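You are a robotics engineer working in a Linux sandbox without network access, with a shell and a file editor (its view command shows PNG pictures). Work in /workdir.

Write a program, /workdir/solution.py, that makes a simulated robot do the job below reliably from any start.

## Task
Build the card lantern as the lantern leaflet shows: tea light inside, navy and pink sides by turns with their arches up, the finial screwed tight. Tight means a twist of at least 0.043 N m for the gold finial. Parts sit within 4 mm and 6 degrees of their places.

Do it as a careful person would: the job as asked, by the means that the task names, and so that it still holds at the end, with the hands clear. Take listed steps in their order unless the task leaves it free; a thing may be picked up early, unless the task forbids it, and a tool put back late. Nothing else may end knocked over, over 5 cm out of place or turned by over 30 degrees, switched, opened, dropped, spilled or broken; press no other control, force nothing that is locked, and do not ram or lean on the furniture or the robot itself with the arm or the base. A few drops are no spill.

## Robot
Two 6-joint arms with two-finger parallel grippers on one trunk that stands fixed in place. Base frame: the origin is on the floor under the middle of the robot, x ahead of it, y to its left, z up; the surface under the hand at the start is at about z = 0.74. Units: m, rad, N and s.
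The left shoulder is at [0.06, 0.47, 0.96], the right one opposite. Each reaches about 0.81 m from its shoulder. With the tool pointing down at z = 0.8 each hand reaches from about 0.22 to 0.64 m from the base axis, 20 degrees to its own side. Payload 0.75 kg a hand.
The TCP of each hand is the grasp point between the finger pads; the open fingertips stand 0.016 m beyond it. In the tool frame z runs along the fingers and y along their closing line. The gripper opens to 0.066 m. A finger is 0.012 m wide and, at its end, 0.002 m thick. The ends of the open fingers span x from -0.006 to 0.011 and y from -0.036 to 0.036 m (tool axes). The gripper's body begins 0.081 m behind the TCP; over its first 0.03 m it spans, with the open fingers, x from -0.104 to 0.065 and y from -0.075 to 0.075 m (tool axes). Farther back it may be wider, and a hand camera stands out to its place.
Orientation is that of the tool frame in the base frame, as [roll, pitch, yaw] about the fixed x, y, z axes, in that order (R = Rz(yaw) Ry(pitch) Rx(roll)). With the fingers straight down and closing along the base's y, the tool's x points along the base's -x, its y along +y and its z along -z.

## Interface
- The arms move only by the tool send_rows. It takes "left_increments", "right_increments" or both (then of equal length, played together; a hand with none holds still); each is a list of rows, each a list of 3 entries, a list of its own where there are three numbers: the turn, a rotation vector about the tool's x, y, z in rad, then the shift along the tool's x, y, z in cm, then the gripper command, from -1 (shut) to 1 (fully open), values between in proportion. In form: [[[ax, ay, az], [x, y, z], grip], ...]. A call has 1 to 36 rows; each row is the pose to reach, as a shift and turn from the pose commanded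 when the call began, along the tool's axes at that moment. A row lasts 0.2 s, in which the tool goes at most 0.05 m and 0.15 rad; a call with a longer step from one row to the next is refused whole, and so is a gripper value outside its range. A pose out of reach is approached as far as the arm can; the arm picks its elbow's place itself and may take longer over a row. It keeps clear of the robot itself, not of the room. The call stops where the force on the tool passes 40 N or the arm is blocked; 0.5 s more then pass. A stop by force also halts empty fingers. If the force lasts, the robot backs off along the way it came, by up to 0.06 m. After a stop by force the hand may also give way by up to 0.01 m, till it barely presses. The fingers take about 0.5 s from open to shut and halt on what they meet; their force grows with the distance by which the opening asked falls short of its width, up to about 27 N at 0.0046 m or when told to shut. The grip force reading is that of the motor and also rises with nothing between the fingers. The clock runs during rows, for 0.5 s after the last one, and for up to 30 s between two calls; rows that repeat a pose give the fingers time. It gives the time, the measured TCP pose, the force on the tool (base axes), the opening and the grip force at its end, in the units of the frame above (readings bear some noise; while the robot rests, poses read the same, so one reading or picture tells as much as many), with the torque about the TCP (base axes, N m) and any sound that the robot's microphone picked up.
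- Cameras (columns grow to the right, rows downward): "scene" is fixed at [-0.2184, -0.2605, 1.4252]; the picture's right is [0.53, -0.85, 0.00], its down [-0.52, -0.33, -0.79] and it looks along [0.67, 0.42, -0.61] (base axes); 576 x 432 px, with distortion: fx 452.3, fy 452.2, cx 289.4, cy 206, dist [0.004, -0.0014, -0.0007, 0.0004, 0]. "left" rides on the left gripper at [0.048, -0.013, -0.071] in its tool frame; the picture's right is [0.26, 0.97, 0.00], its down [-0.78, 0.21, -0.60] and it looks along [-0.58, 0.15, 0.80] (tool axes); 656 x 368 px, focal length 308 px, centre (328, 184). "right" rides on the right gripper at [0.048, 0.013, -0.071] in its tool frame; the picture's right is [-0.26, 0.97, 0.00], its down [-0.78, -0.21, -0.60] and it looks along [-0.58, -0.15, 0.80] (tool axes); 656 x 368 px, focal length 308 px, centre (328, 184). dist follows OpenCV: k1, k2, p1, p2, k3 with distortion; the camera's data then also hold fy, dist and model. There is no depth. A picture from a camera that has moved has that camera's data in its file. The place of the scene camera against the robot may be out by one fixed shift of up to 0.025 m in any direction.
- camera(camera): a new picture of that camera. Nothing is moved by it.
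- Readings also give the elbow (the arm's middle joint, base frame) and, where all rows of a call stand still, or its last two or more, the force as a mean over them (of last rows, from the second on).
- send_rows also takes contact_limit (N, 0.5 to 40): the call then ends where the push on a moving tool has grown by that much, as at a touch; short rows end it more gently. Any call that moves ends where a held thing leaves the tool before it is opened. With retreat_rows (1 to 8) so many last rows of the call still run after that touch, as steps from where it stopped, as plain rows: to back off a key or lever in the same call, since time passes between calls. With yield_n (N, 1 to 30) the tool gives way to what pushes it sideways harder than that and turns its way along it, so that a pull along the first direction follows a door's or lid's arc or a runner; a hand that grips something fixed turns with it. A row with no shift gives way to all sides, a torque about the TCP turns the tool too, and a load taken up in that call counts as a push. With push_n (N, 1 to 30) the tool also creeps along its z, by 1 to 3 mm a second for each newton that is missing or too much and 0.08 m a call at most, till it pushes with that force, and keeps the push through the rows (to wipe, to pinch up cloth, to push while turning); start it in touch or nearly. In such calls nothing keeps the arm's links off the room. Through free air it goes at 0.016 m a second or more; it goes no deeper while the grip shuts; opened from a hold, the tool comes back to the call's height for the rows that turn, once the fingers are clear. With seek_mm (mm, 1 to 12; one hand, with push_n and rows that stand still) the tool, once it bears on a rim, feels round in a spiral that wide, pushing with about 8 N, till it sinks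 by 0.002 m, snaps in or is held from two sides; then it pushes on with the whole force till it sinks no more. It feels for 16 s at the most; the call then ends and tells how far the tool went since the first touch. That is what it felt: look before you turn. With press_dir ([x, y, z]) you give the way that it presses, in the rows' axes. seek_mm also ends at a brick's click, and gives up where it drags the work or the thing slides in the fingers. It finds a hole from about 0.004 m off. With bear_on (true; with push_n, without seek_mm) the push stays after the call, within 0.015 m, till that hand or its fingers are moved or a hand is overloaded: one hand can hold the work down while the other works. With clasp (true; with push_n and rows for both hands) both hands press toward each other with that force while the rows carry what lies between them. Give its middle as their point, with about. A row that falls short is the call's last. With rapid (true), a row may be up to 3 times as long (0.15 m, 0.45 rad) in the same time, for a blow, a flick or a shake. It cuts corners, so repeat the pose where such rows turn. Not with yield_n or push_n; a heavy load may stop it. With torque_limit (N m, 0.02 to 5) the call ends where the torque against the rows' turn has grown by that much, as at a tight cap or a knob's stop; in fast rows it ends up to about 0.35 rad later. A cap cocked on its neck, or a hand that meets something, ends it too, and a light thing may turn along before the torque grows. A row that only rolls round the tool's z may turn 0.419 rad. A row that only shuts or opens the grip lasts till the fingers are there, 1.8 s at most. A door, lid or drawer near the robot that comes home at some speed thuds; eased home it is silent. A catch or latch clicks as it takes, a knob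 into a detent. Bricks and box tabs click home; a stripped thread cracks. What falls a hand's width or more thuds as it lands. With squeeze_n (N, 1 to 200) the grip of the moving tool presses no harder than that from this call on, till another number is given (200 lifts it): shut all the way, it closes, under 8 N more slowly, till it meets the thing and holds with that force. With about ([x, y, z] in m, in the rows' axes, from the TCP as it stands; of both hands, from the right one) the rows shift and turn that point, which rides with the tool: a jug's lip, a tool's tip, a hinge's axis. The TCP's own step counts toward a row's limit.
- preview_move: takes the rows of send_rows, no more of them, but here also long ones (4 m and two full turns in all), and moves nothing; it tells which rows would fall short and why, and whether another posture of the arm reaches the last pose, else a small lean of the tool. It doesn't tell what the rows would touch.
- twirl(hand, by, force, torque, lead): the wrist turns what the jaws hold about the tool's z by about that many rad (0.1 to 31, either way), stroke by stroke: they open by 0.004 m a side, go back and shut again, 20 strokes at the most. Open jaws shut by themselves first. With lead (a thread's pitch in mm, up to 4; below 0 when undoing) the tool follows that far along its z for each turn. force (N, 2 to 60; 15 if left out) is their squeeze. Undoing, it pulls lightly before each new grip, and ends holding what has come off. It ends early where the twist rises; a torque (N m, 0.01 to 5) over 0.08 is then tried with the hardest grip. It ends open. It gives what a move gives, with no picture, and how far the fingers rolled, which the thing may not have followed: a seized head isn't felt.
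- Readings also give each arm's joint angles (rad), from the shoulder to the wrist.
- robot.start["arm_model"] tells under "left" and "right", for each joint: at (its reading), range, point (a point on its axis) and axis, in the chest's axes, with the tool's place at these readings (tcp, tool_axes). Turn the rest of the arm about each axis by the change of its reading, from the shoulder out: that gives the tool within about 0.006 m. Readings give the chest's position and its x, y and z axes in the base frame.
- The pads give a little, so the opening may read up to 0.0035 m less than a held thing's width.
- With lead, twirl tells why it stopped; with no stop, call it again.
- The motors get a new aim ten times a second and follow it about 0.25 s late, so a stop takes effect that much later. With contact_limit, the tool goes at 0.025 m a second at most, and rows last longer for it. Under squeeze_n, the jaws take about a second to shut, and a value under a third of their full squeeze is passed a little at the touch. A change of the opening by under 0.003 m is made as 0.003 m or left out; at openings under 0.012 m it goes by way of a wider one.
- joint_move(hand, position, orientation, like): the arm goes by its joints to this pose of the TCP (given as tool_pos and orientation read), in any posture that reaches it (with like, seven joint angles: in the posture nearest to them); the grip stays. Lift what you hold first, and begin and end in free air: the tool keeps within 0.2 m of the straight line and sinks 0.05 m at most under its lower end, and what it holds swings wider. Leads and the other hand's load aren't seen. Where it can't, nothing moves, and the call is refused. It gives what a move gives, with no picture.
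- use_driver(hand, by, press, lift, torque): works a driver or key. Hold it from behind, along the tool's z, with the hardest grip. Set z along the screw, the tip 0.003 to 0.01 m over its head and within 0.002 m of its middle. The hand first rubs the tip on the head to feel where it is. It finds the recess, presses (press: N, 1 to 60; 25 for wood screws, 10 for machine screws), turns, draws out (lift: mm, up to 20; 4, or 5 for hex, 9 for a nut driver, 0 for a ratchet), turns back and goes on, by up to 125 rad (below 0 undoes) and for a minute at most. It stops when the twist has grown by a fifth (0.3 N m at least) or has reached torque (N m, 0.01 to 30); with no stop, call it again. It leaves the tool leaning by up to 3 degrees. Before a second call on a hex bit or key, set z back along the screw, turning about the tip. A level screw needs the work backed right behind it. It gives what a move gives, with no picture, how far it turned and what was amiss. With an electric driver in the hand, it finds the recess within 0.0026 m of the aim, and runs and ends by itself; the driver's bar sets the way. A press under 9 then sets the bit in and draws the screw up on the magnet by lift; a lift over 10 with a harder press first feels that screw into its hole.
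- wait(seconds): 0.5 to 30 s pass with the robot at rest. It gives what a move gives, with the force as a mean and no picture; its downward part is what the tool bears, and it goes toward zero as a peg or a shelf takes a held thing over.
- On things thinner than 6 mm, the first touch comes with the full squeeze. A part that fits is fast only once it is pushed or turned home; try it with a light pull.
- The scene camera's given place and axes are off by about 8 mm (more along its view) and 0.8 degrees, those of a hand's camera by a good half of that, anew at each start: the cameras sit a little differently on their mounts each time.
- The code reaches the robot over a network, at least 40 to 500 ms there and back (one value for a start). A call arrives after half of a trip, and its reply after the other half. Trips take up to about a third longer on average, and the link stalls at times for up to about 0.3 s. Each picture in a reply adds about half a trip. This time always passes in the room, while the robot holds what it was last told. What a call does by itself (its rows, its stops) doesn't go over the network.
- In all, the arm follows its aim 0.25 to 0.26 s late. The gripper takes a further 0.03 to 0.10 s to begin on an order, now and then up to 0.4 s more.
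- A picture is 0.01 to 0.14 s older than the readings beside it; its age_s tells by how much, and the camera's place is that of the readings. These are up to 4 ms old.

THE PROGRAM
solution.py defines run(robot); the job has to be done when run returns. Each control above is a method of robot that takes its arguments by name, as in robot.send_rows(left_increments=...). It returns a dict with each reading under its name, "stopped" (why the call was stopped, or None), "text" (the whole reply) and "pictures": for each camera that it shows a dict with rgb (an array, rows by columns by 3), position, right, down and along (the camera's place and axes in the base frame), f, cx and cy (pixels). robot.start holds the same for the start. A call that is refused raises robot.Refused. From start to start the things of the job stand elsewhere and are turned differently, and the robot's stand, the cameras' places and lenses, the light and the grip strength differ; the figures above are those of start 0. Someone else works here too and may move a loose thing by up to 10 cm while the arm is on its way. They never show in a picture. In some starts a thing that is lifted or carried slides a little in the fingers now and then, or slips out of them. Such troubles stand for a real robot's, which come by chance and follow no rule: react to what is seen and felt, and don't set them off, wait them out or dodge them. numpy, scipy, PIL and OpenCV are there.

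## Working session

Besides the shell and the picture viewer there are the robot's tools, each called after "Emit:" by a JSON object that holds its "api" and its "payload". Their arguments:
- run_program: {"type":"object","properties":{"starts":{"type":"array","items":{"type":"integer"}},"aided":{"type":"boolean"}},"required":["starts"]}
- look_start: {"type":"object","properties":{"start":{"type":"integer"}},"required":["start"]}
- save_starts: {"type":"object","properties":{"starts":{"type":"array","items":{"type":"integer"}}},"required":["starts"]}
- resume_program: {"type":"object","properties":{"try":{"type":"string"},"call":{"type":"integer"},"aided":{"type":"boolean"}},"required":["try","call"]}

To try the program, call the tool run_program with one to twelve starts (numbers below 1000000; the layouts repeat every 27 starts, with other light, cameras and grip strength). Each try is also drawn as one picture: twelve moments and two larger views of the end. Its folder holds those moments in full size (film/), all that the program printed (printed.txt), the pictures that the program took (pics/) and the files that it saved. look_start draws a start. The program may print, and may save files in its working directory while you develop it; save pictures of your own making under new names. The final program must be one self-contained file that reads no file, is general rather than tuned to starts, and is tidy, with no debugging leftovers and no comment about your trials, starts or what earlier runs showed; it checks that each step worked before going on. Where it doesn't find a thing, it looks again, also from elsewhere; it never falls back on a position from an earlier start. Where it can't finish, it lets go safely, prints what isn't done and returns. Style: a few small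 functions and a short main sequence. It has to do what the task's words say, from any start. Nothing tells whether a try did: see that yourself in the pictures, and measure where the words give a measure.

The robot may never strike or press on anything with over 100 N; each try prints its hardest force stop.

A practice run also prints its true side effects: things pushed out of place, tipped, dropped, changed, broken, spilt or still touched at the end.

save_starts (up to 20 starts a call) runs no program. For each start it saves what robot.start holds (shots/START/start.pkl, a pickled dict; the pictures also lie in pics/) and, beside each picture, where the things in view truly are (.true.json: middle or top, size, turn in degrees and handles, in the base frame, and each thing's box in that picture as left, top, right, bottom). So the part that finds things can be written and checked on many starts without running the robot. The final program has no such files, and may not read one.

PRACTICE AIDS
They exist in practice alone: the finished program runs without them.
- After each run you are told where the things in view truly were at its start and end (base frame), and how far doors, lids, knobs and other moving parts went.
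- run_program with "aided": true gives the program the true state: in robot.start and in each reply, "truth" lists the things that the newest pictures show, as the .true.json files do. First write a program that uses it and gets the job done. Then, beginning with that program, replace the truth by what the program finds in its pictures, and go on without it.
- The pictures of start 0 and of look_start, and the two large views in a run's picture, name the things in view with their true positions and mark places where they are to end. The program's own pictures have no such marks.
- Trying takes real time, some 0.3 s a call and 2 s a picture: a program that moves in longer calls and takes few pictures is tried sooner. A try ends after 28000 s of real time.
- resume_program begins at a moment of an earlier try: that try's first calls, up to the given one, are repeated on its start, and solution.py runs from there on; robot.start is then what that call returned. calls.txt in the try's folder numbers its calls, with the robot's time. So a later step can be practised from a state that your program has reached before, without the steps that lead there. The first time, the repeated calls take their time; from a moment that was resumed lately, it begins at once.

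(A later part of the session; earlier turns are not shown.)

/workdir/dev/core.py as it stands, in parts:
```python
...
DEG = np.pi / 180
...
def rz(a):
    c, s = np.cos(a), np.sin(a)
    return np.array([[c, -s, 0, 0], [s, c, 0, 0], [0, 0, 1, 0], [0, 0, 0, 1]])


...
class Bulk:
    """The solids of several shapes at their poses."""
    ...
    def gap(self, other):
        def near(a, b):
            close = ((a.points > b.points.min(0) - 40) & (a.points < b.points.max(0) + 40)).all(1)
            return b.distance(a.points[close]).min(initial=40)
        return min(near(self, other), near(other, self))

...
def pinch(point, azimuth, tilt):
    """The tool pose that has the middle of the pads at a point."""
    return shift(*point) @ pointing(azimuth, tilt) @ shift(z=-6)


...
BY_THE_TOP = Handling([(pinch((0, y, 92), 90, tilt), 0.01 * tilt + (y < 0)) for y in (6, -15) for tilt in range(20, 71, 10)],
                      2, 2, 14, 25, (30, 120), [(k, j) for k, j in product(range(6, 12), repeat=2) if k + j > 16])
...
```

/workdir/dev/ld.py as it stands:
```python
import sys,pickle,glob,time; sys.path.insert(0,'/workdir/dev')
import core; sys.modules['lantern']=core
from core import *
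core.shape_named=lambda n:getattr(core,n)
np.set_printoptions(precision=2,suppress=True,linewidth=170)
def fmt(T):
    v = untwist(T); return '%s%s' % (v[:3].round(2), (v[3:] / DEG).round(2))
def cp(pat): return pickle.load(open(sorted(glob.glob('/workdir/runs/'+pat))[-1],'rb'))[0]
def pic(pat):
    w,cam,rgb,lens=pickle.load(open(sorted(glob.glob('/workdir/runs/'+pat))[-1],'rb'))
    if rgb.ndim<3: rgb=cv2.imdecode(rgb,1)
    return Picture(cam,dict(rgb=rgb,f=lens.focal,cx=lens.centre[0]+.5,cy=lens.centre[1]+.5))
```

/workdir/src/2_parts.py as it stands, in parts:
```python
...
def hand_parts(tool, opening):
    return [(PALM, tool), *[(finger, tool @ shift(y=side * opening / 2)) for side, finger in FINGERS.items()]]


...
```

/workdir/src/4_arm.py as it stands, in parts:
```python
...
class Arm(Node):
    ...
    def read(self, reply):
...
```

```bash
cd /workdir/dev && export OMP_NUM_THREADS=1 OPENBLAS_NUM_THREADS=1; (timeout 280 python mock.py 1 > m1.txt 2>&1; timeout 280 python mock.py 13 > m13.txt 2>&1) & (timeout 280 python mock.py 9 > m9.txt 2>&1; timeout 280 python mock.py 17 > m17.txt 2>&1); wait; for s in 1 9 13 17; do cat m$s.txt; done
```

```text
unseen []
  67 PLAN 2.5 tea light16 right [-2.  0. 27.] az -20 tilt 20 -> right az 20 tilt 20
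  99 PLAN 8.3 post2 left [-2. -5. 50.] az 30 tilt 50 -> left az -60 tilt 50
 142 PLAN 9.8 post4 left [-1.  5. 50.] az -30 tilt 50 -> left az -60 tilt 50
 181 PLAN 7.1 post3 left [-1.  5. 41.] az -30 tilt 58 -> left az -60 tilt 58
 216 PLAN 6.4 post7 left [-2. -3. 43.] az -90 tilt 28 -> left az -60 tilt 28
 264 PLAN 6.5 post6 left [-2. -3. 43.] az -90 tilt 35 -> left az -60 tilt 35
 297 PLAN 6.4 post5 left [-2. -5. 42.] az -90 tilt 50 -> left az -0 tilt 50
 336 PLAN 0.6 navy side8 right [-0.  3. 97.] az 88 tilt 30 -> right az 30 tilt 30
 390 PLAN 0.5 navy side10 right [-0.  4. 98.] az 86 tilt 20 -> right az 90 tilt 20
 437 PLAN 6.0 navy side12 right [ -0. -17.  98.] az 86 tilt 20 -> left az -30 tilt 70
 525 PLAN 1.1 pink side11 right [-0.  1. 96.] az 89 tilt 50 -> right az 90 tilt 50
 572 PLAN 0.7 pink side9 right [-0.  3. 97.] az 88 tilt 30 -> right az 30 tilt 30
 624 PLAN 1.0 pink side13 right [-0.  2. 97.] az 88 tilt 40 -> right az -30 tilt 40
 675 PLAN 1.0 crown ring14 left [44. -5. 15.] az 30 tilt 30 -> left az -90 tilt 30
 728 PLAN 0.5 roof15 right [-0. -3. 57.] az -52 tilt 20 -> right az 30 tilt 20
 780 PLAN 2.5 finial17 left [-4.  0. 21.] az -19 tilt 40 -> left az -40 tilt 40
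stroke -1.4210854715202004e-14 -100.00000000000001
The lantern is built.
start 1 y0 -40.0 robot time 980 calls 338 pics 140 cpu 79
unseen []
  66 PLAN 2.5 tea light16 left [-2.  0. 27.] az -83 tilt 20 -> left az 0 tilt 20
  97 PLAN 6.3 post2 left [-2. -3. 43.] az 30 tilt 35 -> left az -60 tilt 35
 131 PLAN 6.2 post3 left [-2. -4. 42.] az 30 tilt 42 -> left az -0 tilt 42
 173 PLAN 6.5 post4 left [-1.  5. 41.] az -30 tilt 58 -> left az -60 tilt 58
 214 PLAN 6.4 post5 left [-2. -3. 43.] az 30 tilt 28 -> left az -60 tilt 28
 249 PLAN 6.4 post6 left [-2. -3. 43.] az 30 tilt 28 -> left az -60 tilt 28
 281 PLAN 6.3 post7 left [-2. -3. 43.] az 30 tilt 35 -> left az -0 tilt 35
 312 PLAN 1.0 navy side10 right [-0.  1. 96.] az 89 tilt 50 -> right az 30 tilt 50
 362 PLAN 1.8 navy side8 right [-0.  2. 97.] az 88 tilt 40 -> right az 90 tilt 40
 418 PLAN 6.1 navy side12 right [ -0. -17.  98.] az 86 tilt 20 -> left az -30 tilt 70
 506 PLAN 4.8 pink side13 right [ -0. -21.  94.] az 90 tilt 70 -> right az 90 tilt 70
 557 PLAN 1.2 pink side11 right [-0.  1. 95.] az 89 tilt 60 -> right az 30 tilt 60
 607 PLAN 5.8 pink side9 right [ -0. -17.  98.] az 86 tilt 20 -> left az -30 tilt 70
 721 PLAN 0.8 crown ring14 left [44. -4. 15.] az 30 tilt 20 -> left az -90 tilt 20
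 772 PLAN 1.0 roof15 left [-0. -6. 56.] az -90 tilt 50 -> left az -90 tilt 50
 815 PLAN 2.5 finial17 left [-4.  0. 21.] az 5 tilt 40 -> left az -80 tilt 40
stroke 9.999999999999972 -125.00000000000003
Once more, since the left arm cannot reach its aim.
 864 PLAN 0.4 finial17 left [-4.  0. 21.] az -20 tilt 40 -> left az -80 tilt 40
Once more, since no free way for the left arm.
Once more, since no free way for the left arm.
Once more, since no free way for the left arm.
Once more, since no free way for the left arm.
Once more, since no free way for the left arm.
Stopped, since the finial could not be set. Not done: finial.
The left hand is not clear: no free way for the left arm.
start 9 y0 60.0 robot time 877 calls 296 pics 84 cpu 124
unseen []
  64 PLAN 2.5 tea light16 right [-2.  0. 27.] az -40 tilt 20 -> right az 0 tilt 20
  96 PLAN 18.5 post7 left [-2. -5. 60.] az -90 tilt 66 -> left az -60 tilt 66
Once more, since the left arm cannot reach its aim.
Once more, since the left arm cannot reach its aim.
Once more, since the left arm cannot reach its aim.
Once more, since the left arm cannot reach its aim.
Once more, since the left arm cannot reach its aim.
Once more, since the left arm cannot reach its aim.
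Stopped, since the post could not be set. Not done: post, post, post, post, post, post, navy side, navy side, navy side, pink side, pink side, pink side, crown ring, roof, finial.
start 13 y0 -90.0 robot time 177 calls 58 pics 19 cpu 12
unseen []
  63 PLAN 2.5 tea light16 left [-2.  0. 27.] az -120 tilt 20 -> left az 0 tilt 20
  94 PLAN 6.3 post2 left [-2. -3. 43.] az 30 tilt 35 -> left az -60 tilt 35
 128 PLAN 6.2 post3 left [-2. -4. 42.] az 30 tilt 42 -> left az -0 tilt 42
 164 PLAN 6.4 post4 left [-1.  5. 42.] az -30 tilt 50 -> left az -60 tilt 50
 203 PLAN 6.5 post5 left [-2. -3. 43.] az 30 tilt 28 -> left az -60 tilt 28
 237 PLAN 6.4 post7 left [-2. -5. 42.] az -90 tilt 50 -> left az -60 tilt 50
 274 PLAN 6.2 post6 left [-2. -4. 42.] az 30 tilt 42 -> left az -0 tilt 42
 321 PLAN 1.3 navy side10 right [-0.  1. 95.] az 89 tilt 60 -> right az 30 tilt 60
 375 PLAN 5.0 navy side8 right [ -0. -20.  96.] az 89 tilt 50 -> right az 90 tilt 50
 426 PLAN 6.3 navy side12 right [ -0. -18.  97.] az 88 tilt 30 -> left az -30 tilt 70
 521 PLAN 5.7 pink side9 right [ -0. -18.  97.] az 88 tilt 30 -> left az -90 tilt 60
 598 PLAN 4.5 pink side13 right [ -0. -21.  94.] az 90 tilt 70 -> right az 30 tilt 70
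 658 PLAN 6.9 pink side11 right [ -0. -20.  95.] az 89 tilt 60 -> left az -30 tilt 70
 746 PLAN 0.8 crown ring14 left [44. -4. 15.] az -90 tilt 20 -> left az -90 tilt 20
 793 PLAN 0.8 roof15 left [-0. -4. 57.] az -43 tilt 30 -> left az -90 tilt 30
 842 PLAN 2.5 finial17 left [-4.  0. 21.] az -10 tilt 40 -> left az -20 tilt 40
stroke 55.00000000000001 -110.0
Once more, since the left arm cannot reach its aim.
 947 PLAN 0.5 finial17 left [-4.  0. 21.] az -100 tilt 40 -> left az 20 tilt 40
stroke 55.0 -70.0
Once more, since the left arm cannot reach its aim.
stroke 55.0 -70.0
Once more, since the left arm cannot reach its aim.
stroke 55.0 -70.0
Once more, since the left arm cannot reach its aim.
stroke 55.0 -70.0
Once more, since the left arm cannot reach its aim.
stroke 55.0 -70.0
Once more, since the left arm cannot reach its aim.
Stopped, since the finial could not be set. Not done: finial.
start 17 y0 110.0 robot time 1050 calls 346 pics 119 cpu 108
```

```bash
cd /workdir && cat > dev/ed.py <<'E'
def sub(p,a,b):
    p='/workdir/'+p; s=open(p).read(); assert s.count(a)==1,(p,a,s.count(a)); open(p,'w').write(s.replace(a,b))
def between(p,a,b,new):
    p='/workdir/'+p; s=open(p).read(); i=s.index(a); j=s.index(b,i) if b else len(s); open(p,'w').write(s[:i]+new+s[j:])
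E
cd dev && python - <<'E'
from ld import *
g=BY_THE_TOP.grasps
for k in range(6,12): print(20+10*(k-6),[round(float(Bulk(hand_parts(g[k][0],20)).gap(Bulk(hand_parts(rz(np.pi)@g[j][0],20)))),1) for j in range(12)])
for hg in(88,100):
  for tg in(28,42,58,66):
    print(hg,tg,[[round(float(Bulk(hand_parts(pinch((-1.5,0,hg),90,tg),32)).gap(Bulk(hand_parts(rz(a*DEG)@pinch((-1.5,0,38),az,t),32))))) for t in(28,42,58)] for a,az in((0,270),(120,90),(240,90))])
E
```

```text
20 [-20.5, -14.0, -9.7, -18.6, -17.1, -2.0, -18.5, -10.6, -21.8, -19.3, 2.6, 13.2]
30 [-14.0, -8.4, -17.5, -16.9, -2.0, -2.0, -10.6, -18.9, -18.2, 0.4, 12.6, 13.3]
40 [-9.7, -17.5, -15.7, -2.0, -2.0, -2.0, -21.8, -18.2, -2.2, 11.3, 12.3, 13.0]
50 [-18.6, -16.9, -2.0, -2.0, -2.0, -2.0, -19.3, 0.4, 11.3, 10.6, 10.8, 11.0]
60 [-17.1, -2.0, -2.0, -2.0, -2.0, -2.0, 2.6, 12.6, 12.3, 10.8, 9.5, 9.0]
70 [-2.0, -2.0, -2.0, -2.0, -2.0, -2.0, 13.2, 13.3, 13.0, 11.0, 9.0, 9.4]
88 28 [[-19, -4, 15], [-22, -14, 2], [-21, -12, 3]]
88 42 [[-11, 5, 16], [-22, -4, 9], [-21, -5, 6]]
88 58 [[-2, 5, 15], [-7, -1, 8], [-10, -3, 6]]
88 66 [[-2, 5, 14], [-7, -1, 8], [-10, -4, 6]]
100 28 [[-20, 2, 22], [-21, -12, -1], [-19, -11, 1]]
100 42 [[-8, 10, 24], [-14, 0, 11], [-12, 2, 12]]
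100 58 [[-2, 10, 22], [-7, 3, 14], [-9, 1, 12]]
100 66 [[-2, 10, 20], [-8, 3, 14], [-10, 1, 11]]
```

```bash
cd /workdir && wc -l src/* && cat src/1_geometry.py src/2_parts.py
```

```text
  182 src/1_geometry.py
  154 src/2_parts.py
  332 src/3_vision.py
  150 src/4_arm.py
  143 src/5_plan.py
  250 src/6_hands.py
  277 src/7_steps.py
  117 src/8_main.py
 1605 total
"""Builds the card lantern with two arms.

Both hand cameras match edge models of the parts, and one Kalman filter keeps
the poses of all things together with the errors of the arms and cameras.
Lengths are in mm, poses are 4 x 4 matrices.
"""
from itertools import product

import cv2
import numpy as np
from scipy.ndimage import gaussian_filter1d
from scipy.spatial.transform import Rotation

EYE = np.eye(4)
DEG = np.pi / 180
RNG = np.random.default_rng(0)


class Trouble(Exception):
    """A step did not work."""


# ---------------------------------------------------------------- geometry

def shift(x=0., y=0., z=0.):
    return np.array([[1, 0, 0, x], [0, 1, 0, y], [0, 0, 1, z], [0, 0, 0, 1.]])


def rx(a):
    c, s = np.cos(a), np.sin(a)
    return np.array([[1, 0, 0, 0], [0, c, -s, 0], [0, s, c, 0], [0, 0, 0, 1]])


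def ry(a):
    c, s = np.cos(a), np.sin(a)
    return np.array([[c, 0, s, 0], [0, 1, 0, 0], [-s, 0, c, 0], [0, 0, 0, 1]])


def rz(a):
    c, s = np.cos(a), np.sin(a)
    return np.array([[c, -s, 0, 0], [s, c, 0, 0], [0, 0, 1, 0], [0, 0, 0, 1]])


def frame(axes, origin):
    u, _, v = np.linalg.svd(axes)
    T = shift(*origin)
    T[:3, :3] = u @ v
    return T


def inv(T):
    out = shift(*(-T[:3, 3] @ T[:3, :3]))
    out[:3, :3] = T[:3, :3].T
    return out


def apply(T, points):
    return np.asarray(points) @ T[:3, :3].T + T[:3, 3]


def twist(v):
    """The pose for a shift v[:3] and a rotation vector v[3:]."""
    T = shift(*v[:3])
    T[:3, :3] = cv2.Rodrigues(np.array(v[3:], float))[0]
    return T


def untwist(T):
    return np.concatenate([T[:3, 3], Rotation.from_matrix(T[:3, :3]).as_rotvec()])


def norm(v):
    return np.linalg.norm(v, axis=-1)


def unit(v):
    return v / (norm(v)[..., None] + 1e-12)


def lever(points):
    """How points move with a small twist: an array of 3 x 6 matrices."""
    axes = np.broadcast_to(np.eye(3), (len(points), 3, 3))
    return np.concatenate([axes, np.cross(axes, points[:, None]).swapaxes(1, 2)], 2)


def ngon(radius, n, phase=0.):
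    a = phase * DEG + 2 * np.pi * np.arange(n) / n
    return radius * np.c_[np.cos(a), np.sin(a)]


def hexagon(radius):
    return ngon(radius, 6, 30)


def rect(x0, x1, y0, y1):
    return np.array([[x0, y0], [x1, y0], [x1, y1], [x0, y1]], float)


def trigon(face, corner):
    """A triangle with cut corners, by the distances of its faces and corner flats."""
    half = (corner - face / 2) / np.sin(60 * DEG)
    return np.vstack([[[face, -half], [face, half]] @ rz(120 * DEG * k)[:2, :2].T for k in range(3)])


class Shape:
    """Edges to find in pictures, and convex solids that hide things or are in the way.

    An edge holds its two ends, the normals of its two faces, whether it shows
    only as an outline, and its slack: how far the real edge may lie off it.
    The solids have points on their edges and core points, which show the colour.
    """

    def __init__(self, colour=None):
        self.colour, self.edges, self.solids = colour, np.zeros((0, 14)), []
        self.points, self.core = np.zeros((0, 3)), np.zeros((0, 3))

    def add(self, a, b, n1, n2, smooth, slack):
        one = np.ones((len(a), 1))
        self.edges = np.r_[self.edges, np.c_[a, b, n1 * one, n2 * one, smooth * one[:, 0], slack * one]]

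    def lines(self, corners, T, slack, closed=True):
        """Lines on the face that lies in the x-y plane of T."""
        a = apply(T, np.c_[corners, np.zeros(len(corners))])
        ends = (a, np.roll(a, -1, 0)) if closed else (a[::2], a[1::2])
        self.add(*ends, T[:3, 2], T[:3, 2], False, slack)
        return self

    def loft(self, sections, T=EYE, slack=None, skip=(), solid=True):
        """A body through sections (outline, height); without slack it has no edges to find."""
        rings = [apply(T, np.c_[p, np.full(len(p), z)]) for p, z in sections]
        ends = [np.roll(r, -1, 0) for r in rings]
        sides = [unit(np.cross(ends[k] - rings[k] + ends[k + 1] - rings[k + 1], rings[k + 1] - rings[k]))
                 for k in range(len(rings) - 1)]
        up = np.tile(T[:3, 2], (len(rings[0]), 1))
        faces = [-up, *sides, up]
        around = [(rings[k], ends[k], faces[k], faces[k + 1]) for k in range(len(rings))]
        along = [(rings[k], rings[k + 1], np.roll(n, 1, 0), n) for k, n in enumerate(sides)]
        for k, (a, b, n1, n2) in enumerate(around + along):
            if slack is not None and k not in skip:
                self.add(a, b, n1, n2, (n1 * n2).sum(1) > 0.9, slack)
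            if solid and (k < len(rings) or len(a) < 12):
                steps = np.linspace(0, 1, int(norm(b - a).max() / 6) + 2)[:-1, None, None]
                points = (a + steps * (b - a)).reshape(-1, 3)
                self.points = np.r_[self.points, points]
                self.core = np.r_[self.core, 0.85 * points[::3] + 0.15 * np.vstack(rings).mean(0)]
        if solid:
            n, p = np.vstack([*sides, -up[0], up[0]]), np.vstack([*rings[:-1], rings[0][0], rings[-1][0]])
            self.solids.append(np.c_[n, -(n * p).sum(1)])
        return self

    def prism(self, outline, z0, z1, T=EYE, slack=None, **kw):
        return self.loft([(outline, z0), (outline, z1)], T, slack, **kw)


class Bulk:
    """The solids of several shapes at their poses."""

    def __init__(self, placed):
        solids = [s @ back for shape, T in placed for back in [inv(T)] for s in shape.solids]
        self.planes = np.vstack(solids).astype('f')
        self.starts = np.cumsum([0] + [len(s) for s in solids[:-1]])
        self.points = np.vstack([apply(T, shape.points) for shape, T in placed])

    def heights(self, points):
        return self.planes[:, :3] @ points.T.astype('f') + self.planes[:, 3:]

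    def distance(self, points):
        return np.maximum.reduceat(self.heights(points), self.starts).min(0)

    def gap(self, other):
        def near(a, b):
            close = ((a.points > b.points.min(0) - 40) & (a.points < b.points.max(0) + 40)).all(1)
            return b.distance(a.points[close]).min(initial=40)
        return min(near(self, other), near(other, self))

    def hides(self, points, eye):
        a, b = self.heights(eye[None]) + 0.3, self.heights(points) + 0.3
        t = a / (a - b + np.float32(1e-9))
        enter = np.maximum.reduceat(np.where(a > 0, np.where(b > 0, 2, t), 0), self.starts)
        leave = np.minimum.reduceat(np.where((a <= 0) & (b > 0), t, 1), self.starts)
        return (enter < leave).any(0)


# ------------------------------------------------- the kit and the robot's body

GREEN, WOOD, WHITE, NAVY, PINK, GOLD, BLACK = range(7)
PALETTE = np.array([[0, 0, 0], [.32, -.14, .2], [.23, .05, .2], [.13, .55, -.7], [.6, .16, -.4], [.4, -.6, -.35],
                    [.2, .08, -1.2]])
MAT_HEIGHT, PLINTH_TOP, POST_LENGTH, CARD_HEIGHT, BOSS_TOP, STUD_TOP = 750., 18., 121., 100., 52.5, 60.
SOCKETS = [rz((30 + 60 * k) * DEG) @ shift(52) for k in range(6)]
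RECESS, CROWN = shift(z=13), shift(z=PLINTH_TOP + CARD_HEIGHT)
SIDES = [rz(60 * k * DEG) @ shift(45.03, 0, PLINTH_TOP) for k in range(6)]
STAND = [shift(x, y) @ rz(np.pi) for x in (17, 75) for y in (160, 212, 264)]
RACK = [shift(x, y) for x in (13, 79) for y in (-130, -206, -282)]
RING_REST = shift(-117, 205, 9)
MAT = rect(-215, 125, -317, 317)


def plinth_shape():
    s = Shape(WOOD).prism(hexagon(70), 0, PLINTH_TOP, slack=0.05, skip=[0])
    for T in SOCKETS:
        s.lines(trigon(5.8, 8.8), T @ shift(z=PLINTH_TOP), 0.05)
    return s.lines(ngon(19.6, 32), shift(z=PLINTH_TOP), 0.1)


def board_shape():
    """The board with all that is fixed on it; its origin is under the plinth's middle."""
    s = Shape().prism(rect(-1, 93.2, 142, 282), 0, 18, slack=0.2, skip=[0])
    for T in RACK:
        s.prism(rect(-8.5, 8.5, -19, 19), 0, 16, T)
    for y in (-330, 317):
        s.prism(rect(-215, 125, y, y + 13), 0, 14)
    return s.lines([[125, -300], [125, 300], [-215, -300], [-215, 300]], EYE, 1., closed=False)


def post_shape():
    s = Shape(WHITE).prism(trigon(5.5, 8.5), 0, POST_LENGTH, slack=0.05)
    for k in range(3):
        s.lines([[z, y] for y in (-1.2, 1.2) for z in (0, -POST_LENGTH)],
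                rz(120 * DEG * k) @ shift(5.5) @ ry(90 * DEG), 0.1, closed=False)
    return s


def card_shape():
    s = Shape().prism(rect(-1, 1, -23, 23), 0, CARD_HEIGHT, slack=0.05)
    s.edges[:, 12] = True
    window = np.r_[[[-15, 11], [15, 11]], ngon(15, 16)[:9] + [0, 72]]
    for face in (90, 270):
        s.lines(window, rz(face * DEG) @ rx(90 * DEG) @ shift(z=0.8), 0.15)
    return s


def ring_shape():
    s = Shape(WOOD).prism(hexagon(68), 0, 7, slack=0.05, solid=False).lines(hexagon(34), shift(z=7), 0.05)
    for k, T in enumerate(SOCKETS):
        s.lines(trigon(6.07, 9.07), T @ shift(z=7), 0.05)
        s.prism(np.array([[29.4, -17], [58.9, -34], [58.9, 34], [29.4, 17]]), 0, 7, rz(60 * DEG * k))
    return s


def roof_shape():
    s = Shape(NAVY).loft([(hexagon(70.8), 6.9), (hexagon(70.8), 8.8), (hexagon(14.9), 38.7)], slack=0.15, skip=[2, 3, 4])
    s.prism(hexagon(14.9), 38.7, BOSS_TOP, slack=0.1).prism(ngon(2.9, 12), BOSS_TOP, STUD_TOP, slack=0.2)
    for k in range(6):
        s.lines([[x, y] for y in (-1, 1) for x in (2, 61)], rz((30 + 60 * k) * DEG) @ shift(14.9, 0, 39) @ ry(28.1 * DEG),
                0.3, closed=False)
    return s.prism(hexagon(33), 0, 6.9)


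def tea_light_shape():
    return Shape(WHITE).prism(ngon(18.5, 32), 0, 17.5, slack=0.2).prism(ngon(4, 6), 17.5, 36)


def finial_shape():
    profile = (9.2, 3.6), (11, 7.5), (11, 14.3), (9.05, 19.2), (4.8, 21.3), (0.5, 22.1)
    s = Shape(GOLD).loft([(ngon(r, 20), z) for r, z in profile], slack=0.15, skip=[5])
    return s.prism(ngon(7.8, 20), 0, 3.6, slack=0.15, skip=[1])


def finger_shape(side):
    base, knee, tip = [(rect(x0, x1, *sorted([0, thick * side])), z)
                       for x0, x1, thick, z in ((-27, 27, 28, -80), (-20, 21, 24, -40), (-1.7, 8.7, 2, 16))]
    return Shape().loft([base, knee]).loft([knee, tip])


def tips_shape():
    s = Shape()
    for side in (1, -1):
        s.loft([(rect(-11.6, 15.2, *sorted([35.5 * side, 46.9 * side])), -15),
                (rect(-1.5, 8.5, *sorted([33 * side, 34.6 * side])), 16)], slack=0.8, skip=[0])
    s.edges[:, 12] = True
    return s


BOARD, PLINTH, POST, CARD, RING = board_shape(), plinth_shape(), post_shape(), card_shape(), ring_shape()
ROOF, TEA_LIGHT, FINIAL = roof_shape(), tea_light_shape(), finial_shape()
ROOM = Shape().prism(rect(-260, 400, -600, 700), -60, 0).loft(
    [(rect(185, 400, -500, 600), 0), (rect(260, 400, -500, 600), 350)])
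ROOM.points = ROOM.points[:1]

FINGERS, OPEN_TIPS = {1: finger_shape(1), -1: finger_shape(-1)}, tips_shape()
PALM = Shape().prism(rect(-22, 22, -75, 75), -108, -75).prism(rect(-30, 24, -28, 28), -225, -80)
PALM.prism(rect(-104, -25, -32, 32), -137, -92).prism(rect(20, 65, -25, 25), -97, -74)
LINK = Shape().prism(rect(-30, 30, -35, 35), -20, 300)
HAND_CAMERA = {side: frame([[.25573 * s, -.77551, -.57722], [.96675, .20508 * s, .15277 * s], [0, -.59709, .80217]],
                           [48.12, -12.72 * s, -70.74]) for side, s in (('left', 1), ('right', -1))}


def hand_parts(tool, opening):
    return [(PALM, tool), *[(finger, tool @ shift(y=side * opening / 2)) for side, finger in FINGERS.items()]]


class Chain:
    """The kinematics of one arm."""

    LOW = np.array([-3., -1.8, 0.35, -3., -1.8, -3.])
    HIGH = np.array([3., 1.21, 3., 3., 2.15, 3.])
    SOFTNESS = np.array([7, 7, 4, 30, 9, 50])
    ELBOW, FOREARM, HAND = np.array([59.55, 0, 300]), 300., 199.7

    def __init__(self, shoulder):
        self.shoulder = shoulder

    def links(self, q):
        upper = shift(*self.shoulder) @ rz(q[0]) @ ry(q[1])
        fore = upper @ shift(*self.ELBOW) @ ry(q[2])
        return upper, fore, fore @ shift(z=self.FOREARM) @ rz(q[3]) @ ry(q[4]) @ rz(q[5]) @ shift(z=self.HAND)

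    def tool(self, q):
        return self.links(q)[2]

    def solve(self, T, near):
        """The joint angles for a tool pose that are nearest to `near`, or None."""
        w = T[:3, 3] - self.HAND * T[:3, 2] - self.shoulder
        a, b, lean = norm(self.ELBOW), self.FOREARM, np.arctan2(self.ELBOW[0], self.ELBOW[2])
        cos = (w @ w - a * a - b * b) / (2 * a * b)
        if cos > 1:
            return None
        bend, pan = np.arccos(max(cos, -1)), np.arctan2(w[1], w[0])
        rise = np.arctan2(np.hypot(w[0], w[1]), w[2]) - np.arctan2(b * np.sin(bend), a + b * np.cos(bend))
        M = (rz(pan) @ ry(rise + bend)).T @ T
        q = np.array([pan, rise - lean, bend + lean, np.arctan2(M[1, 2], M[0, 2]),
                      np.arccos(np.clip(M[2, 2], -1, 1)), np.arctan2(M[2, 1], -M[2, 0])])
        both = (np.array([q, q * [1, 1, 1, 1, -1, 1] + [0, 0, 0, np.pi, 0, np.pi]]) + np.pi) % (2 * np.pi) - np.pi
        return both[np.abs(both - near).sum(1).argmin()]

    def sag(self, q):
        """How far gravity pulls each joint off its command."""
        elbow = (self.ELBOW[0] * np.cos(q[1]) + self.ELBOW[2] * np.sin(q[1])) / 1000
        s, c = np.sin(q[1] + q[2]), np.cos(q[1] + q[2])
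        hand = s * np.cos(q[4]) + c * np.cos(q[3]) * np.sin(q[4])
        fore = 3.31 * s + 0.74 * hand
        roll = -0.74 * s * np.sin(q[3]) * np.sin(q[4])
        pitch = 0.74 * (c * np.sin(q[4]) + s * np.cos(q[3]) * np.cos(q[4]))
        return np.array([0, 3.05 * (fore + 19.1 * elbow), 1.75 * fore, 20 * roll, 2 + 4 * pitch, 0]) / 1000
```

```bash
cd /workdir && cat src/3_vision.py
```

```text
# ------------------------------------------------------------------ estimation

class World:
    """A Kalman filter over the poses of the things and the errors of the arms and cameras."""

    def __init__(self):
        self.x, self.P = np.zeros(0), np.zeros((0, 0))
        self.things, self.arms, self.board, self.plinth, self.plan = [], [], None, None, None

    def states(self, sigmas):
        index = len(self.x) + np.arange(len(sigmas))
        self.x, self.P = np.pad(self.x, (0, len(index))), np.pad(self.P, (0, len(index)))
        self.loosen(index, sigmas)
        return index

    def loosen(self, index, sigmas, keep=0.):
        """Forgets all but the share `keep` of these states and adds the doubt `sigmas`."""
        self.P = self.P.copy()
        self.x[index] *= keep
        self.P[index] *= keep
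        self.P[:, index] *= keep
        self.P[index, index] += np.square(sigmas)

    def relative(self, a, b):
        """The pose of b in a, and how it changes with the states."""
        A, B = a.pose(self.x), b.pose(self.x)
        T, J = inv(A) @ B, np.zeros((6, len(self.x)))
        in_a, in_b = set(a.depends()), set(b.depends())
        for i in in_a | in_b:
            x = self.x.copy()
            x[i] += 1e-5
            D = inv(T) @ inv(a.pose(x) if i in in_a else A) @ (b.pose(x) if i in in_b else B) / 1e-5
            J[:, i] = *D[:3, 3], D[2, 1], D[0, 2], D[1, 0]
        return T, J

    def covariance(self, a, b):
        J = self.relative(a, b)[1]
        return J @ self.P @ J.T

    def gain(self, J, H, P):
        return P @ J.T @ np.linalg.inv(np.eye(6) + H @ J @ P @ J.T)

    def fuse(self, a, b, seen, H, pull):
        """Takes in a pose of b in a, with the curvature H and the slope `pull` of its likelihood."""
        prior = self.x
        for _ in range(3):
            T, J = self.relative(a, b)
            K = self.gain(J, H, self.P)
            self.x = prior + K @ (pull + H @ (untwist(inv(T) @ seen) + J @ (self.x - prior)))
        self.P = self.P - K @ H @ J @ self.P
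        self.P = (self.P + self.P.T) / 2

    def named(self, name, parent=None):
        return [t for t in self.things if t.name == name and parent in (None, t.parent)]

    def placed(self, without=()):
        return [(t.shape, t.pose()) for t in self.things if t not in without and (t.parent or t is self.board)]


def doubt(mm, degrees):
    return np.r_[np.broadcast_to(mm, 3), np.broadcast_to(degrees, 3) * DEG]


class Node:
    """A frame with an uncertain pose in its parent's frame."""

    def __init__(self, world, parent, rest, sigmas):
        self.world, self.parent, self.rest, self.index = world, parent, rest, world.states(sigmas)

    def depends(self):
        return [*self.index, *(self.parent.depends() if self.parent else [])]

    def local(self, x=None):
        return self.rest @ twist((self.world.x if x is None else x)[self.index])

    def pose(self, x=None):
        return (self.parent.pose(x) if self.parent else EYE) @ self.local(x)

    def attach(self, parent, rest, sigmas):
        self.parent, self.rest = parent, rest
        self.world.loosen(self.index, sigmas)


class Thing(Node):
    """A part of the kit. It has no parent while its place is not known."""

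    def __init__(self, world, name, shape, parent=None, rest=EYE, sigmas=np.zeros(6)):
        super().__init__(world, parent, rest, sigmas)
        self.name, self.shape = name, shape
        world.things.append(self)

    def leeway(self):
        """The states by which it can slide, in the fingers or on the board, and how far."""
        if self.parent is self.world.board:
            return self.index, doubt([7, 7, 0], [0, 0, 6])
        return next(((arm.pads.index, doubt([5, 0.2, 5], [1, 6, 1])) for arm in self.world.arms if arm.held is self), None)

    def turn(self, R):
        """Turns the thing's frame by one of its symmetries."""
        world, A = self.world, np.kron(np.eye(2), R[:3, :3].T)
        self.rest, world.x[self.index] = self.rest @ R, A @ world.x[self.index]
        world.P[self.index] = A @ world.P[self.index]
        world.P[:, self.index] = world.P[:, self.index] @ A.T


class Lens:
    """Projects the edges of shapes into a camera's picture."""

    def __init__(self, focal, centre, size):
        self.focal, self.centre, self.size = focal, np.array(centre) - 0.5, np.array(size)

    def project(self, points):
        return self.focal * points[..., :2] / np.maximum(points[..., 2:], 1) + self.centre

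    def samples(self, shape, T, step=3.):
        """Points on the edges that face the camera: (edge, point, pixel, normal in the picture)."""
        a, b, n1, n2 = np.split(shape.edges[:, :12], 4, 1)
        view = inv(T)[:3, 3] - (a + b) / 2
        front1, front2 = (view * n1).sum(1) > 0, (view * n2).sum(1) > 0
        A, B = apply(T, a), apply(T, b)
        length = np.clip(norm(self.project(A) - self.project(B)), 1e-3, 600)
        shown = np.where(shape.edges[:, 12] > 0, front1 != front2, front1 | front2) & (length > 1.5)
        count = shown * np.clip((length - 3) // step, 1, 120 // step).astype(int)
        edge = np.repeat(np.arange(len(a)), count)
        rank = np.arange(len(edge)) - np.repeat(np.cumsum(count) - count, count)
        t = 0.5 + ((rank + 0.5) / count[edge] - 0.5) * np.maximum(1 - 3 / length[edge], 0)
        points = a[edge] + (b - a)[edge] * t[:, None]
        seen = apply(T, points)
        pixels = self.project(seen)
        along = unit(self.project(seen + 1e-3 * (B - A)[edge]) - pixels)
        keep = (seen[:, 2] > 20) & (pixels > 4).all(1) & (pixels < self.size - 5).all(1)
        return edge[keep], points[keep], pixels[keep], along[keep, ::-1] * [-1, 1]

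    def flow(self, T, points):
        """How the pixels of points move with a small twist of their thing."""
        p = apply(T, points)
        slope = np.concatenate([np.broadcast_to(np.eye(2), (len(p), 2, 2)), -p[:, :2, None] / p[:, 2:, None]], 2)
        return self.focal / p[:, 2:, None] * slope @ T[:3, :3] @ lever(points)

    def visible(self, shape, T, others, step=3.):
        """The samples that neither the shape itself nor `others` (in the camera's frame) hide."""
        found = self.samples(shape, T, step)
        points, eye = apply(T, found[1]), np.zeros(3)
        keep = ~Bulk([(shape, T)]).hides(points, eye)
        keep[keep] = ~others.hides(points[keep], eye)
        return [v[keep] for v in found]

    def weights(self, shape, T, edge, points, pixels, normals):
        """The weight of each sample: none where edges crowd, and little for each of many on one edge."""
        apart = pixels[:, None] - pixels
        across, along = (apart * normals[:, None]).sum(2), (apart * normals[:, None, ::-1] * [1, -1]).sum(2)
        crowded = ((np.abs(across) < 2.2) & (np.abs(along) < 2) & (np.abs(normals @ normals.T) > 0.98)
                   & (edge[:, None] != edge)).any(1)
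        bias = 0.1 ** 2 + (shape.edges[edge, 13] * self.focal / apply(T, points)[:, 2]) ** 2
        return np.where(crowded, 0.03, 1) / (0.2 ** 2 + bias * np.bincount(edge)[edge])


def colours(rgb):
    """Names the colour of each pixel; the palette holds log(r / g), log(b / g) and log(g) against the mat's."""
    r, g, b = np.log(cv2.GaussianBlur(rgb, (0, 0), 0.8) + 6).transpose(2, 0, 1)
    tint, mat = np.dstack([r - g, b - g, g]), (2 * g - r - b > 0.15) & (r - b < 0.2) & (g > 4)
    tint -= np.median(tint[mat], 0) if mat.sum() > 2000 else (-0.15, -0.1, 4.9)
    return norm((tint[:, :, None] - PALETTE) * [1, 1, 0.2]).argmin(2)


class Picture:
    """One picture, in which the things' edges are found and their poses measured."""

    def __init__(self, camera, data):
        rgb, focal, centre = np.ascontiguousarray(data['rgb']), data['f'], (data['cx'], data['cy'])
        if 'dist' in data:
            given = np.array([[focal, 0, centre[0]], [0, data['fy'], centre[1]], [0, 0, 1]])
            wanted = np.array([[focal, 0, centre[0]], [0, focal, centre[1]], [0, 0, 1]])
            rgb = cv2.undistort(rgb, given, np.array(data['dist']), None, wanted)
        self.camera, self.world, self.rgb = camera, camera.world, rgb.astype('f')
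        self.lens = Lens(focal, centre, rgb.shape[1::-1])
        self.linear = 200 * (self.rgb / 200) ** 2.2
        soft = cv2.GaussianBlur(self.rgb, (0, 0), 0.8)
        gx, gy = cv2.Sobel(soft, -1, 1, 0) / 8, cv2.Sobel(soft, -1, 0, 1) / 8
        xx, xy, yy = (gx * gx).sum(2), (gx * gy).sum(2), (gy * gy).sum(2)
        strength, angle = np.sqrt(xx + yy), np.arctan2(2 * xy, xx - yy)
        strength = strength ** 2 / (strength ** 2 + 7 ** 2)
        self.oriented = np.dstack([strength * np.exp(4 * np.cos(angle - k * np.pi / 4) - 4) for k in range(8)]).astype('f')
        self.blurred, self.colours = {}, np.pad(colours(self.rgb), 1, constant_values=BLACK)

    def pixels(self, points):
        """The rows and columns of points in the padded map of colours."""
        u = np.clip(self.lens.project(apply(inv(self.camera.pose()), points)) + 1.5, 0, self.lens.size + 1).astype(int)
        return u[..., 1], u[..., 0]

    def shows(self, thing):
        """The colours where the thing should be in view."""
        points = apply(thing.pose(), thing.shape.core)
        found = self.colours[self.pixels(points)]
        return found[(found != BLACK) & ~self.others(thing).hides(apply(inv(self.camera.pose()), points), np.zeros(3))]

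    def locate(self):
        """The pose of the board at which its green mat and wooden plinth fit the colours best."""
        places = np.mgrid[0:1000:4, -800:800:4, MAT_HEIGHT:MAT_HEIGHT + 1][..., 0].transpose(1, 2, 0)
        seen, found = self.colours[self.pixels(places)], []
        for yaw in np.arange(-30, 31, 2) * DEG:
            pattern = np.full((201, 201), -1, 'f')
            for outline, value in ((MAT, 1), (hexagon(70), -1)):
                cv2.fillConvexPoly(pattern, (outline @ rz(-yaw)[:2, :2] / 4 + 100.5)[:, ::-1].astype('i'), value)
            score = cv2.filter2D((seen == GREEN).astype('f') - (seen == WOOD), -1, pattern, borderType=cv2.BORDER_CONSTANT)
            found.append((score.max(), shift(*places.reshape(-1, 3)[score.argmax()]) @ rz(yaw)))
        return max(found, key=lambda f: f[0])[1]

    def spot(self, thing):
        """Searches the mat for a patch of the thing's colour and size and measures it there; tells whether it did."""
        board, shape, free = self.world.board, thing.shape, self.colours.astype('uint8')
        for other, T in self.world.placed([thing, board]):
            cv2.fillConvexPoly(free, cv2.convexHull(np.c_[self.pixels(apply(T, other.points))[::-1]].astype('i')), BLACK)
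        size = norm(shape.points[:, :2]).max()
        places = np.mgrid[-225:126:4, -310:311:4, 0:1].reshape(3, -1).T
        core, rim = [free[self.pixels(apply(board.pose(), places[:, None] + p))]
                     for p in (shape.core[::2], np.c_[ngon(size + 5, 24), np.full(24, 8)])]
        score = (np.where(core == shape.colour, 1, -0.5 * (core != BLACK)).mean(1)
                 + 0.4 * np.where(rim == GREEN, 1, -1 * (rim == shape.colour)).mean(1))
        trace(' spot', thing.name, '%.2f' % score.max(), places[score.argmax()])
        if score.max() > 0.7:
            thing.attach(board, shift(*places[score.argmax()]), doubt([4 + size / 10] * 2 + [0.2], [0.2, 0.2, 17]))
            if self.measure(thing):
                return True
        thing.parent = None
        return False

    def evidence(self, pixels, normals, blur):
        """How much of an edge of the right direction lies near these pixels."""
        if blur not in self.blurred:
            near = cv2.GaussianBlur(self.oriented, (0, 0), blur)
            self.blurred[blur] = np.pad(np.sqrt(near * (0.6 + blur) / 1.6), ((1, 1), (1, 1), (0, 0)))
        way = np.round(np.arctan2(normals[:, 1], normals[:, 0]) * 8 / np.pi).astype(int) % 8
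        u = np.clip(pixels + 1.5, 0, self.lens.size + 1).astype(int)
        return self.blurred[blur][u[..., 1], u[..., 0], way]

    def offsets(self, pixels, normals, reach):
        """How far along each normal the nearest clear edge lies; nan where there is none."""
        s = np.arange(-reach - 2, reach + 2.1, 0.5)
        line = pixels[:, None] + normals[:, None] * s[:, None]
        side = normals[:, None, ::-1] * [1, -1]
        profile = sum(cv2.remap(self.linear, (line + k * side).astype('f'), None, cv2.INTER_CUBIC) for k in (-1, 0, 1)) / 3
        g = 2 * norm(gaussian_filter1d(profile, 1.2, axis=1, order=1))
        contrast = (g / np.sqrt(np.maximum(norm(profile), 4)))[:, 1:-1]
        a, b, c = g[:, :-2], g[:, 1:-1], g[:, 2:]
        at = s[1:-1] + 0.25 * np.clip((a - c) / np.minimum(a - 2 * b + c, -1e-6), -2, 2)
        score = ((b > a) & (b >= c) & (contrast > 0.3) & (np.abs(at) <= reach)) \
            * np.sqrt(np.minimum(contrast, 2)) * np.exp(-(at / reach) ** 2)
        best = score.argmax(1)[:, None]
        return np.where(score.max(1) > 0, np.take_along_axis(at, best, 1)[:, 0], np.nan)

    def search(self, shape, T, S, others):
        """Likely poses within the doubt S round T, by annealing a swarm on the edge evidence."""
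        _, points, pixels, normals = self.lens.visible(shape, T, others)
        if len(points) < 12:
            return []
        some = RNG.permutation(len(points))[:250]
        points, normals, root = points[some], normals[some], np.linalg.cholesky(S + 1e-12 * np.eye(6))
        _, spread, axes = np.linalg.svd((normals[:, None] @ self.lens.flow(T, points))[:, 0] @ root, full_matrices=False)
        spread, root = spread / np.sqrt(len(points)), root @ axes.T
        if norm(spread) < 0.7:
            return [T]
        swarm = RNG.normal(size=(1500, 6)) * 1.3
        for blur in [b for b in (8, 8, 4, 4, 2, 2) if b < 0.6 * norm(spread)] + [1, 1, 0.5]:
            moves = swarm @ root.T
            turned = points.astype('f') @ (T[:3, :3] @ Rotation.from_rotvec(moves[:, 3:]).as_matrix()).swapaxes(1, 2).astype('f')
            pixels = self.lens.project(turned + apply(T, moves[:, :3])[:, None].astype('f'))
            score = self.evidence(pixels, normals, blur).mean(1) - 0.003 * (swarm ** 2).sum(1)
            best = swarm[np.argsort(-score)[:50]]
            jitter = RNG.normal(size=(1000, 6)) * np.minimum(0.6 * blur / (spread + 1e-9), 0.5)
            swarm = np.r_[best, np.tile(best, (20, 1)) + jitter]
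        picks = [best[0]]
        for pick in best:
            if len(picks) < 3 and min(norm((pick - p) * spread) for p in picks) > 1.5:
                picks.append(pick)
        return [T @ twist(root @ p) for p in picks]

    def refine(self, shape, T, expected, S, others):
        """Fits the edges closely: (share of them found, pose, curvature and slope of the likelihood)."""
        stiff = np.linalg.inv(S + 1e-12 * np.eye(6))
        for reach in (3.5, 2.5, 2):
            edge, points, pixels, normals = self.lens.visible(shape, T, others)
            if len(points) < 12:
                return 0, T, None, None
            found = self.offsets(pixels, normals, reach)
            weight = self.lens.weights(shape, T, edge, points, pixels, normals) * np.isfinite(found)
            aims = pixels + np.nan_to_num(found)[:, None] * normals
            for _ in range(3):
                miss = ((aims - self.lens.project(apply(T, points))) * normals).sum(1)
                J = (normals[:, None] @ self.lens.flow(T, points))[:, 0]
                WJ = J.T * weight / (1 + (miss / (0.3 * reach - 0.25)) ** 2)
                step = np.linalg.solve(WJ @ J + stiff, WJ @ miss + stiff @ untwist(inv(T) @ expected))
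                T = T @ twist(step)
        good = np.isfinite(found) * np.exp(-(miss / 0.8) ** 2)
        return good.mean(), T, WJ @ J, WJ @ (miss - J @ step)

    def others(self, thing):
        placed = self.world.placed([thing]) + [part for arm in self.world.arms for part in arm.parts()]
        back = inv(self.camera.pose())
        return Bulk([(shape, back @ T) for shape, T in placed])

    def fit(self, node, shape, others):
        T, J = self.world.relative(self.camera, node)
        S = J @ self.world.P @ J.T
        fits = [self.refine(shape, start, T, S, others) for start in self.search(shape, T, S, others)]
        share, *fit = max(fits, key=lambda f: f[0], default=[0])
        trace('fit', self, node, share, T, S, fit)
        return share, fit

    def fingertips(self):
        """Measures by the open fingertips how the camera sits on its hand."""
        share, fit = self.fit(self.camera.parent, OPEN_TIPS, Bulk([(LINK, shift(z=-1000))]))
        if share > 0.65:
            self.world.fuse(self.camera, self.camera.parent, *fit)

    def measure(self, thing, least=0.5):
        """Measures the thing's pose, which may also have slid unnoticed; tells whether it was seen."""
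        world, others = self.world, self.others(thing)
        share, fit = self.fit(thing, thing.shape, others)
        if 0 < share < 0.75 and thing.leeway():
            before = world.P
            world.loosen(*thing.leeway(), 1)
            wider = self.fit(thing, thing.shape, others)
            if wider[0] > max(share + 0.1, least + 0.1):
                share, fit = wider
            else:
                world.P = before
        if share >= least:
            world.fuse(self.camera, thing, *fit)
        return share >= least
```

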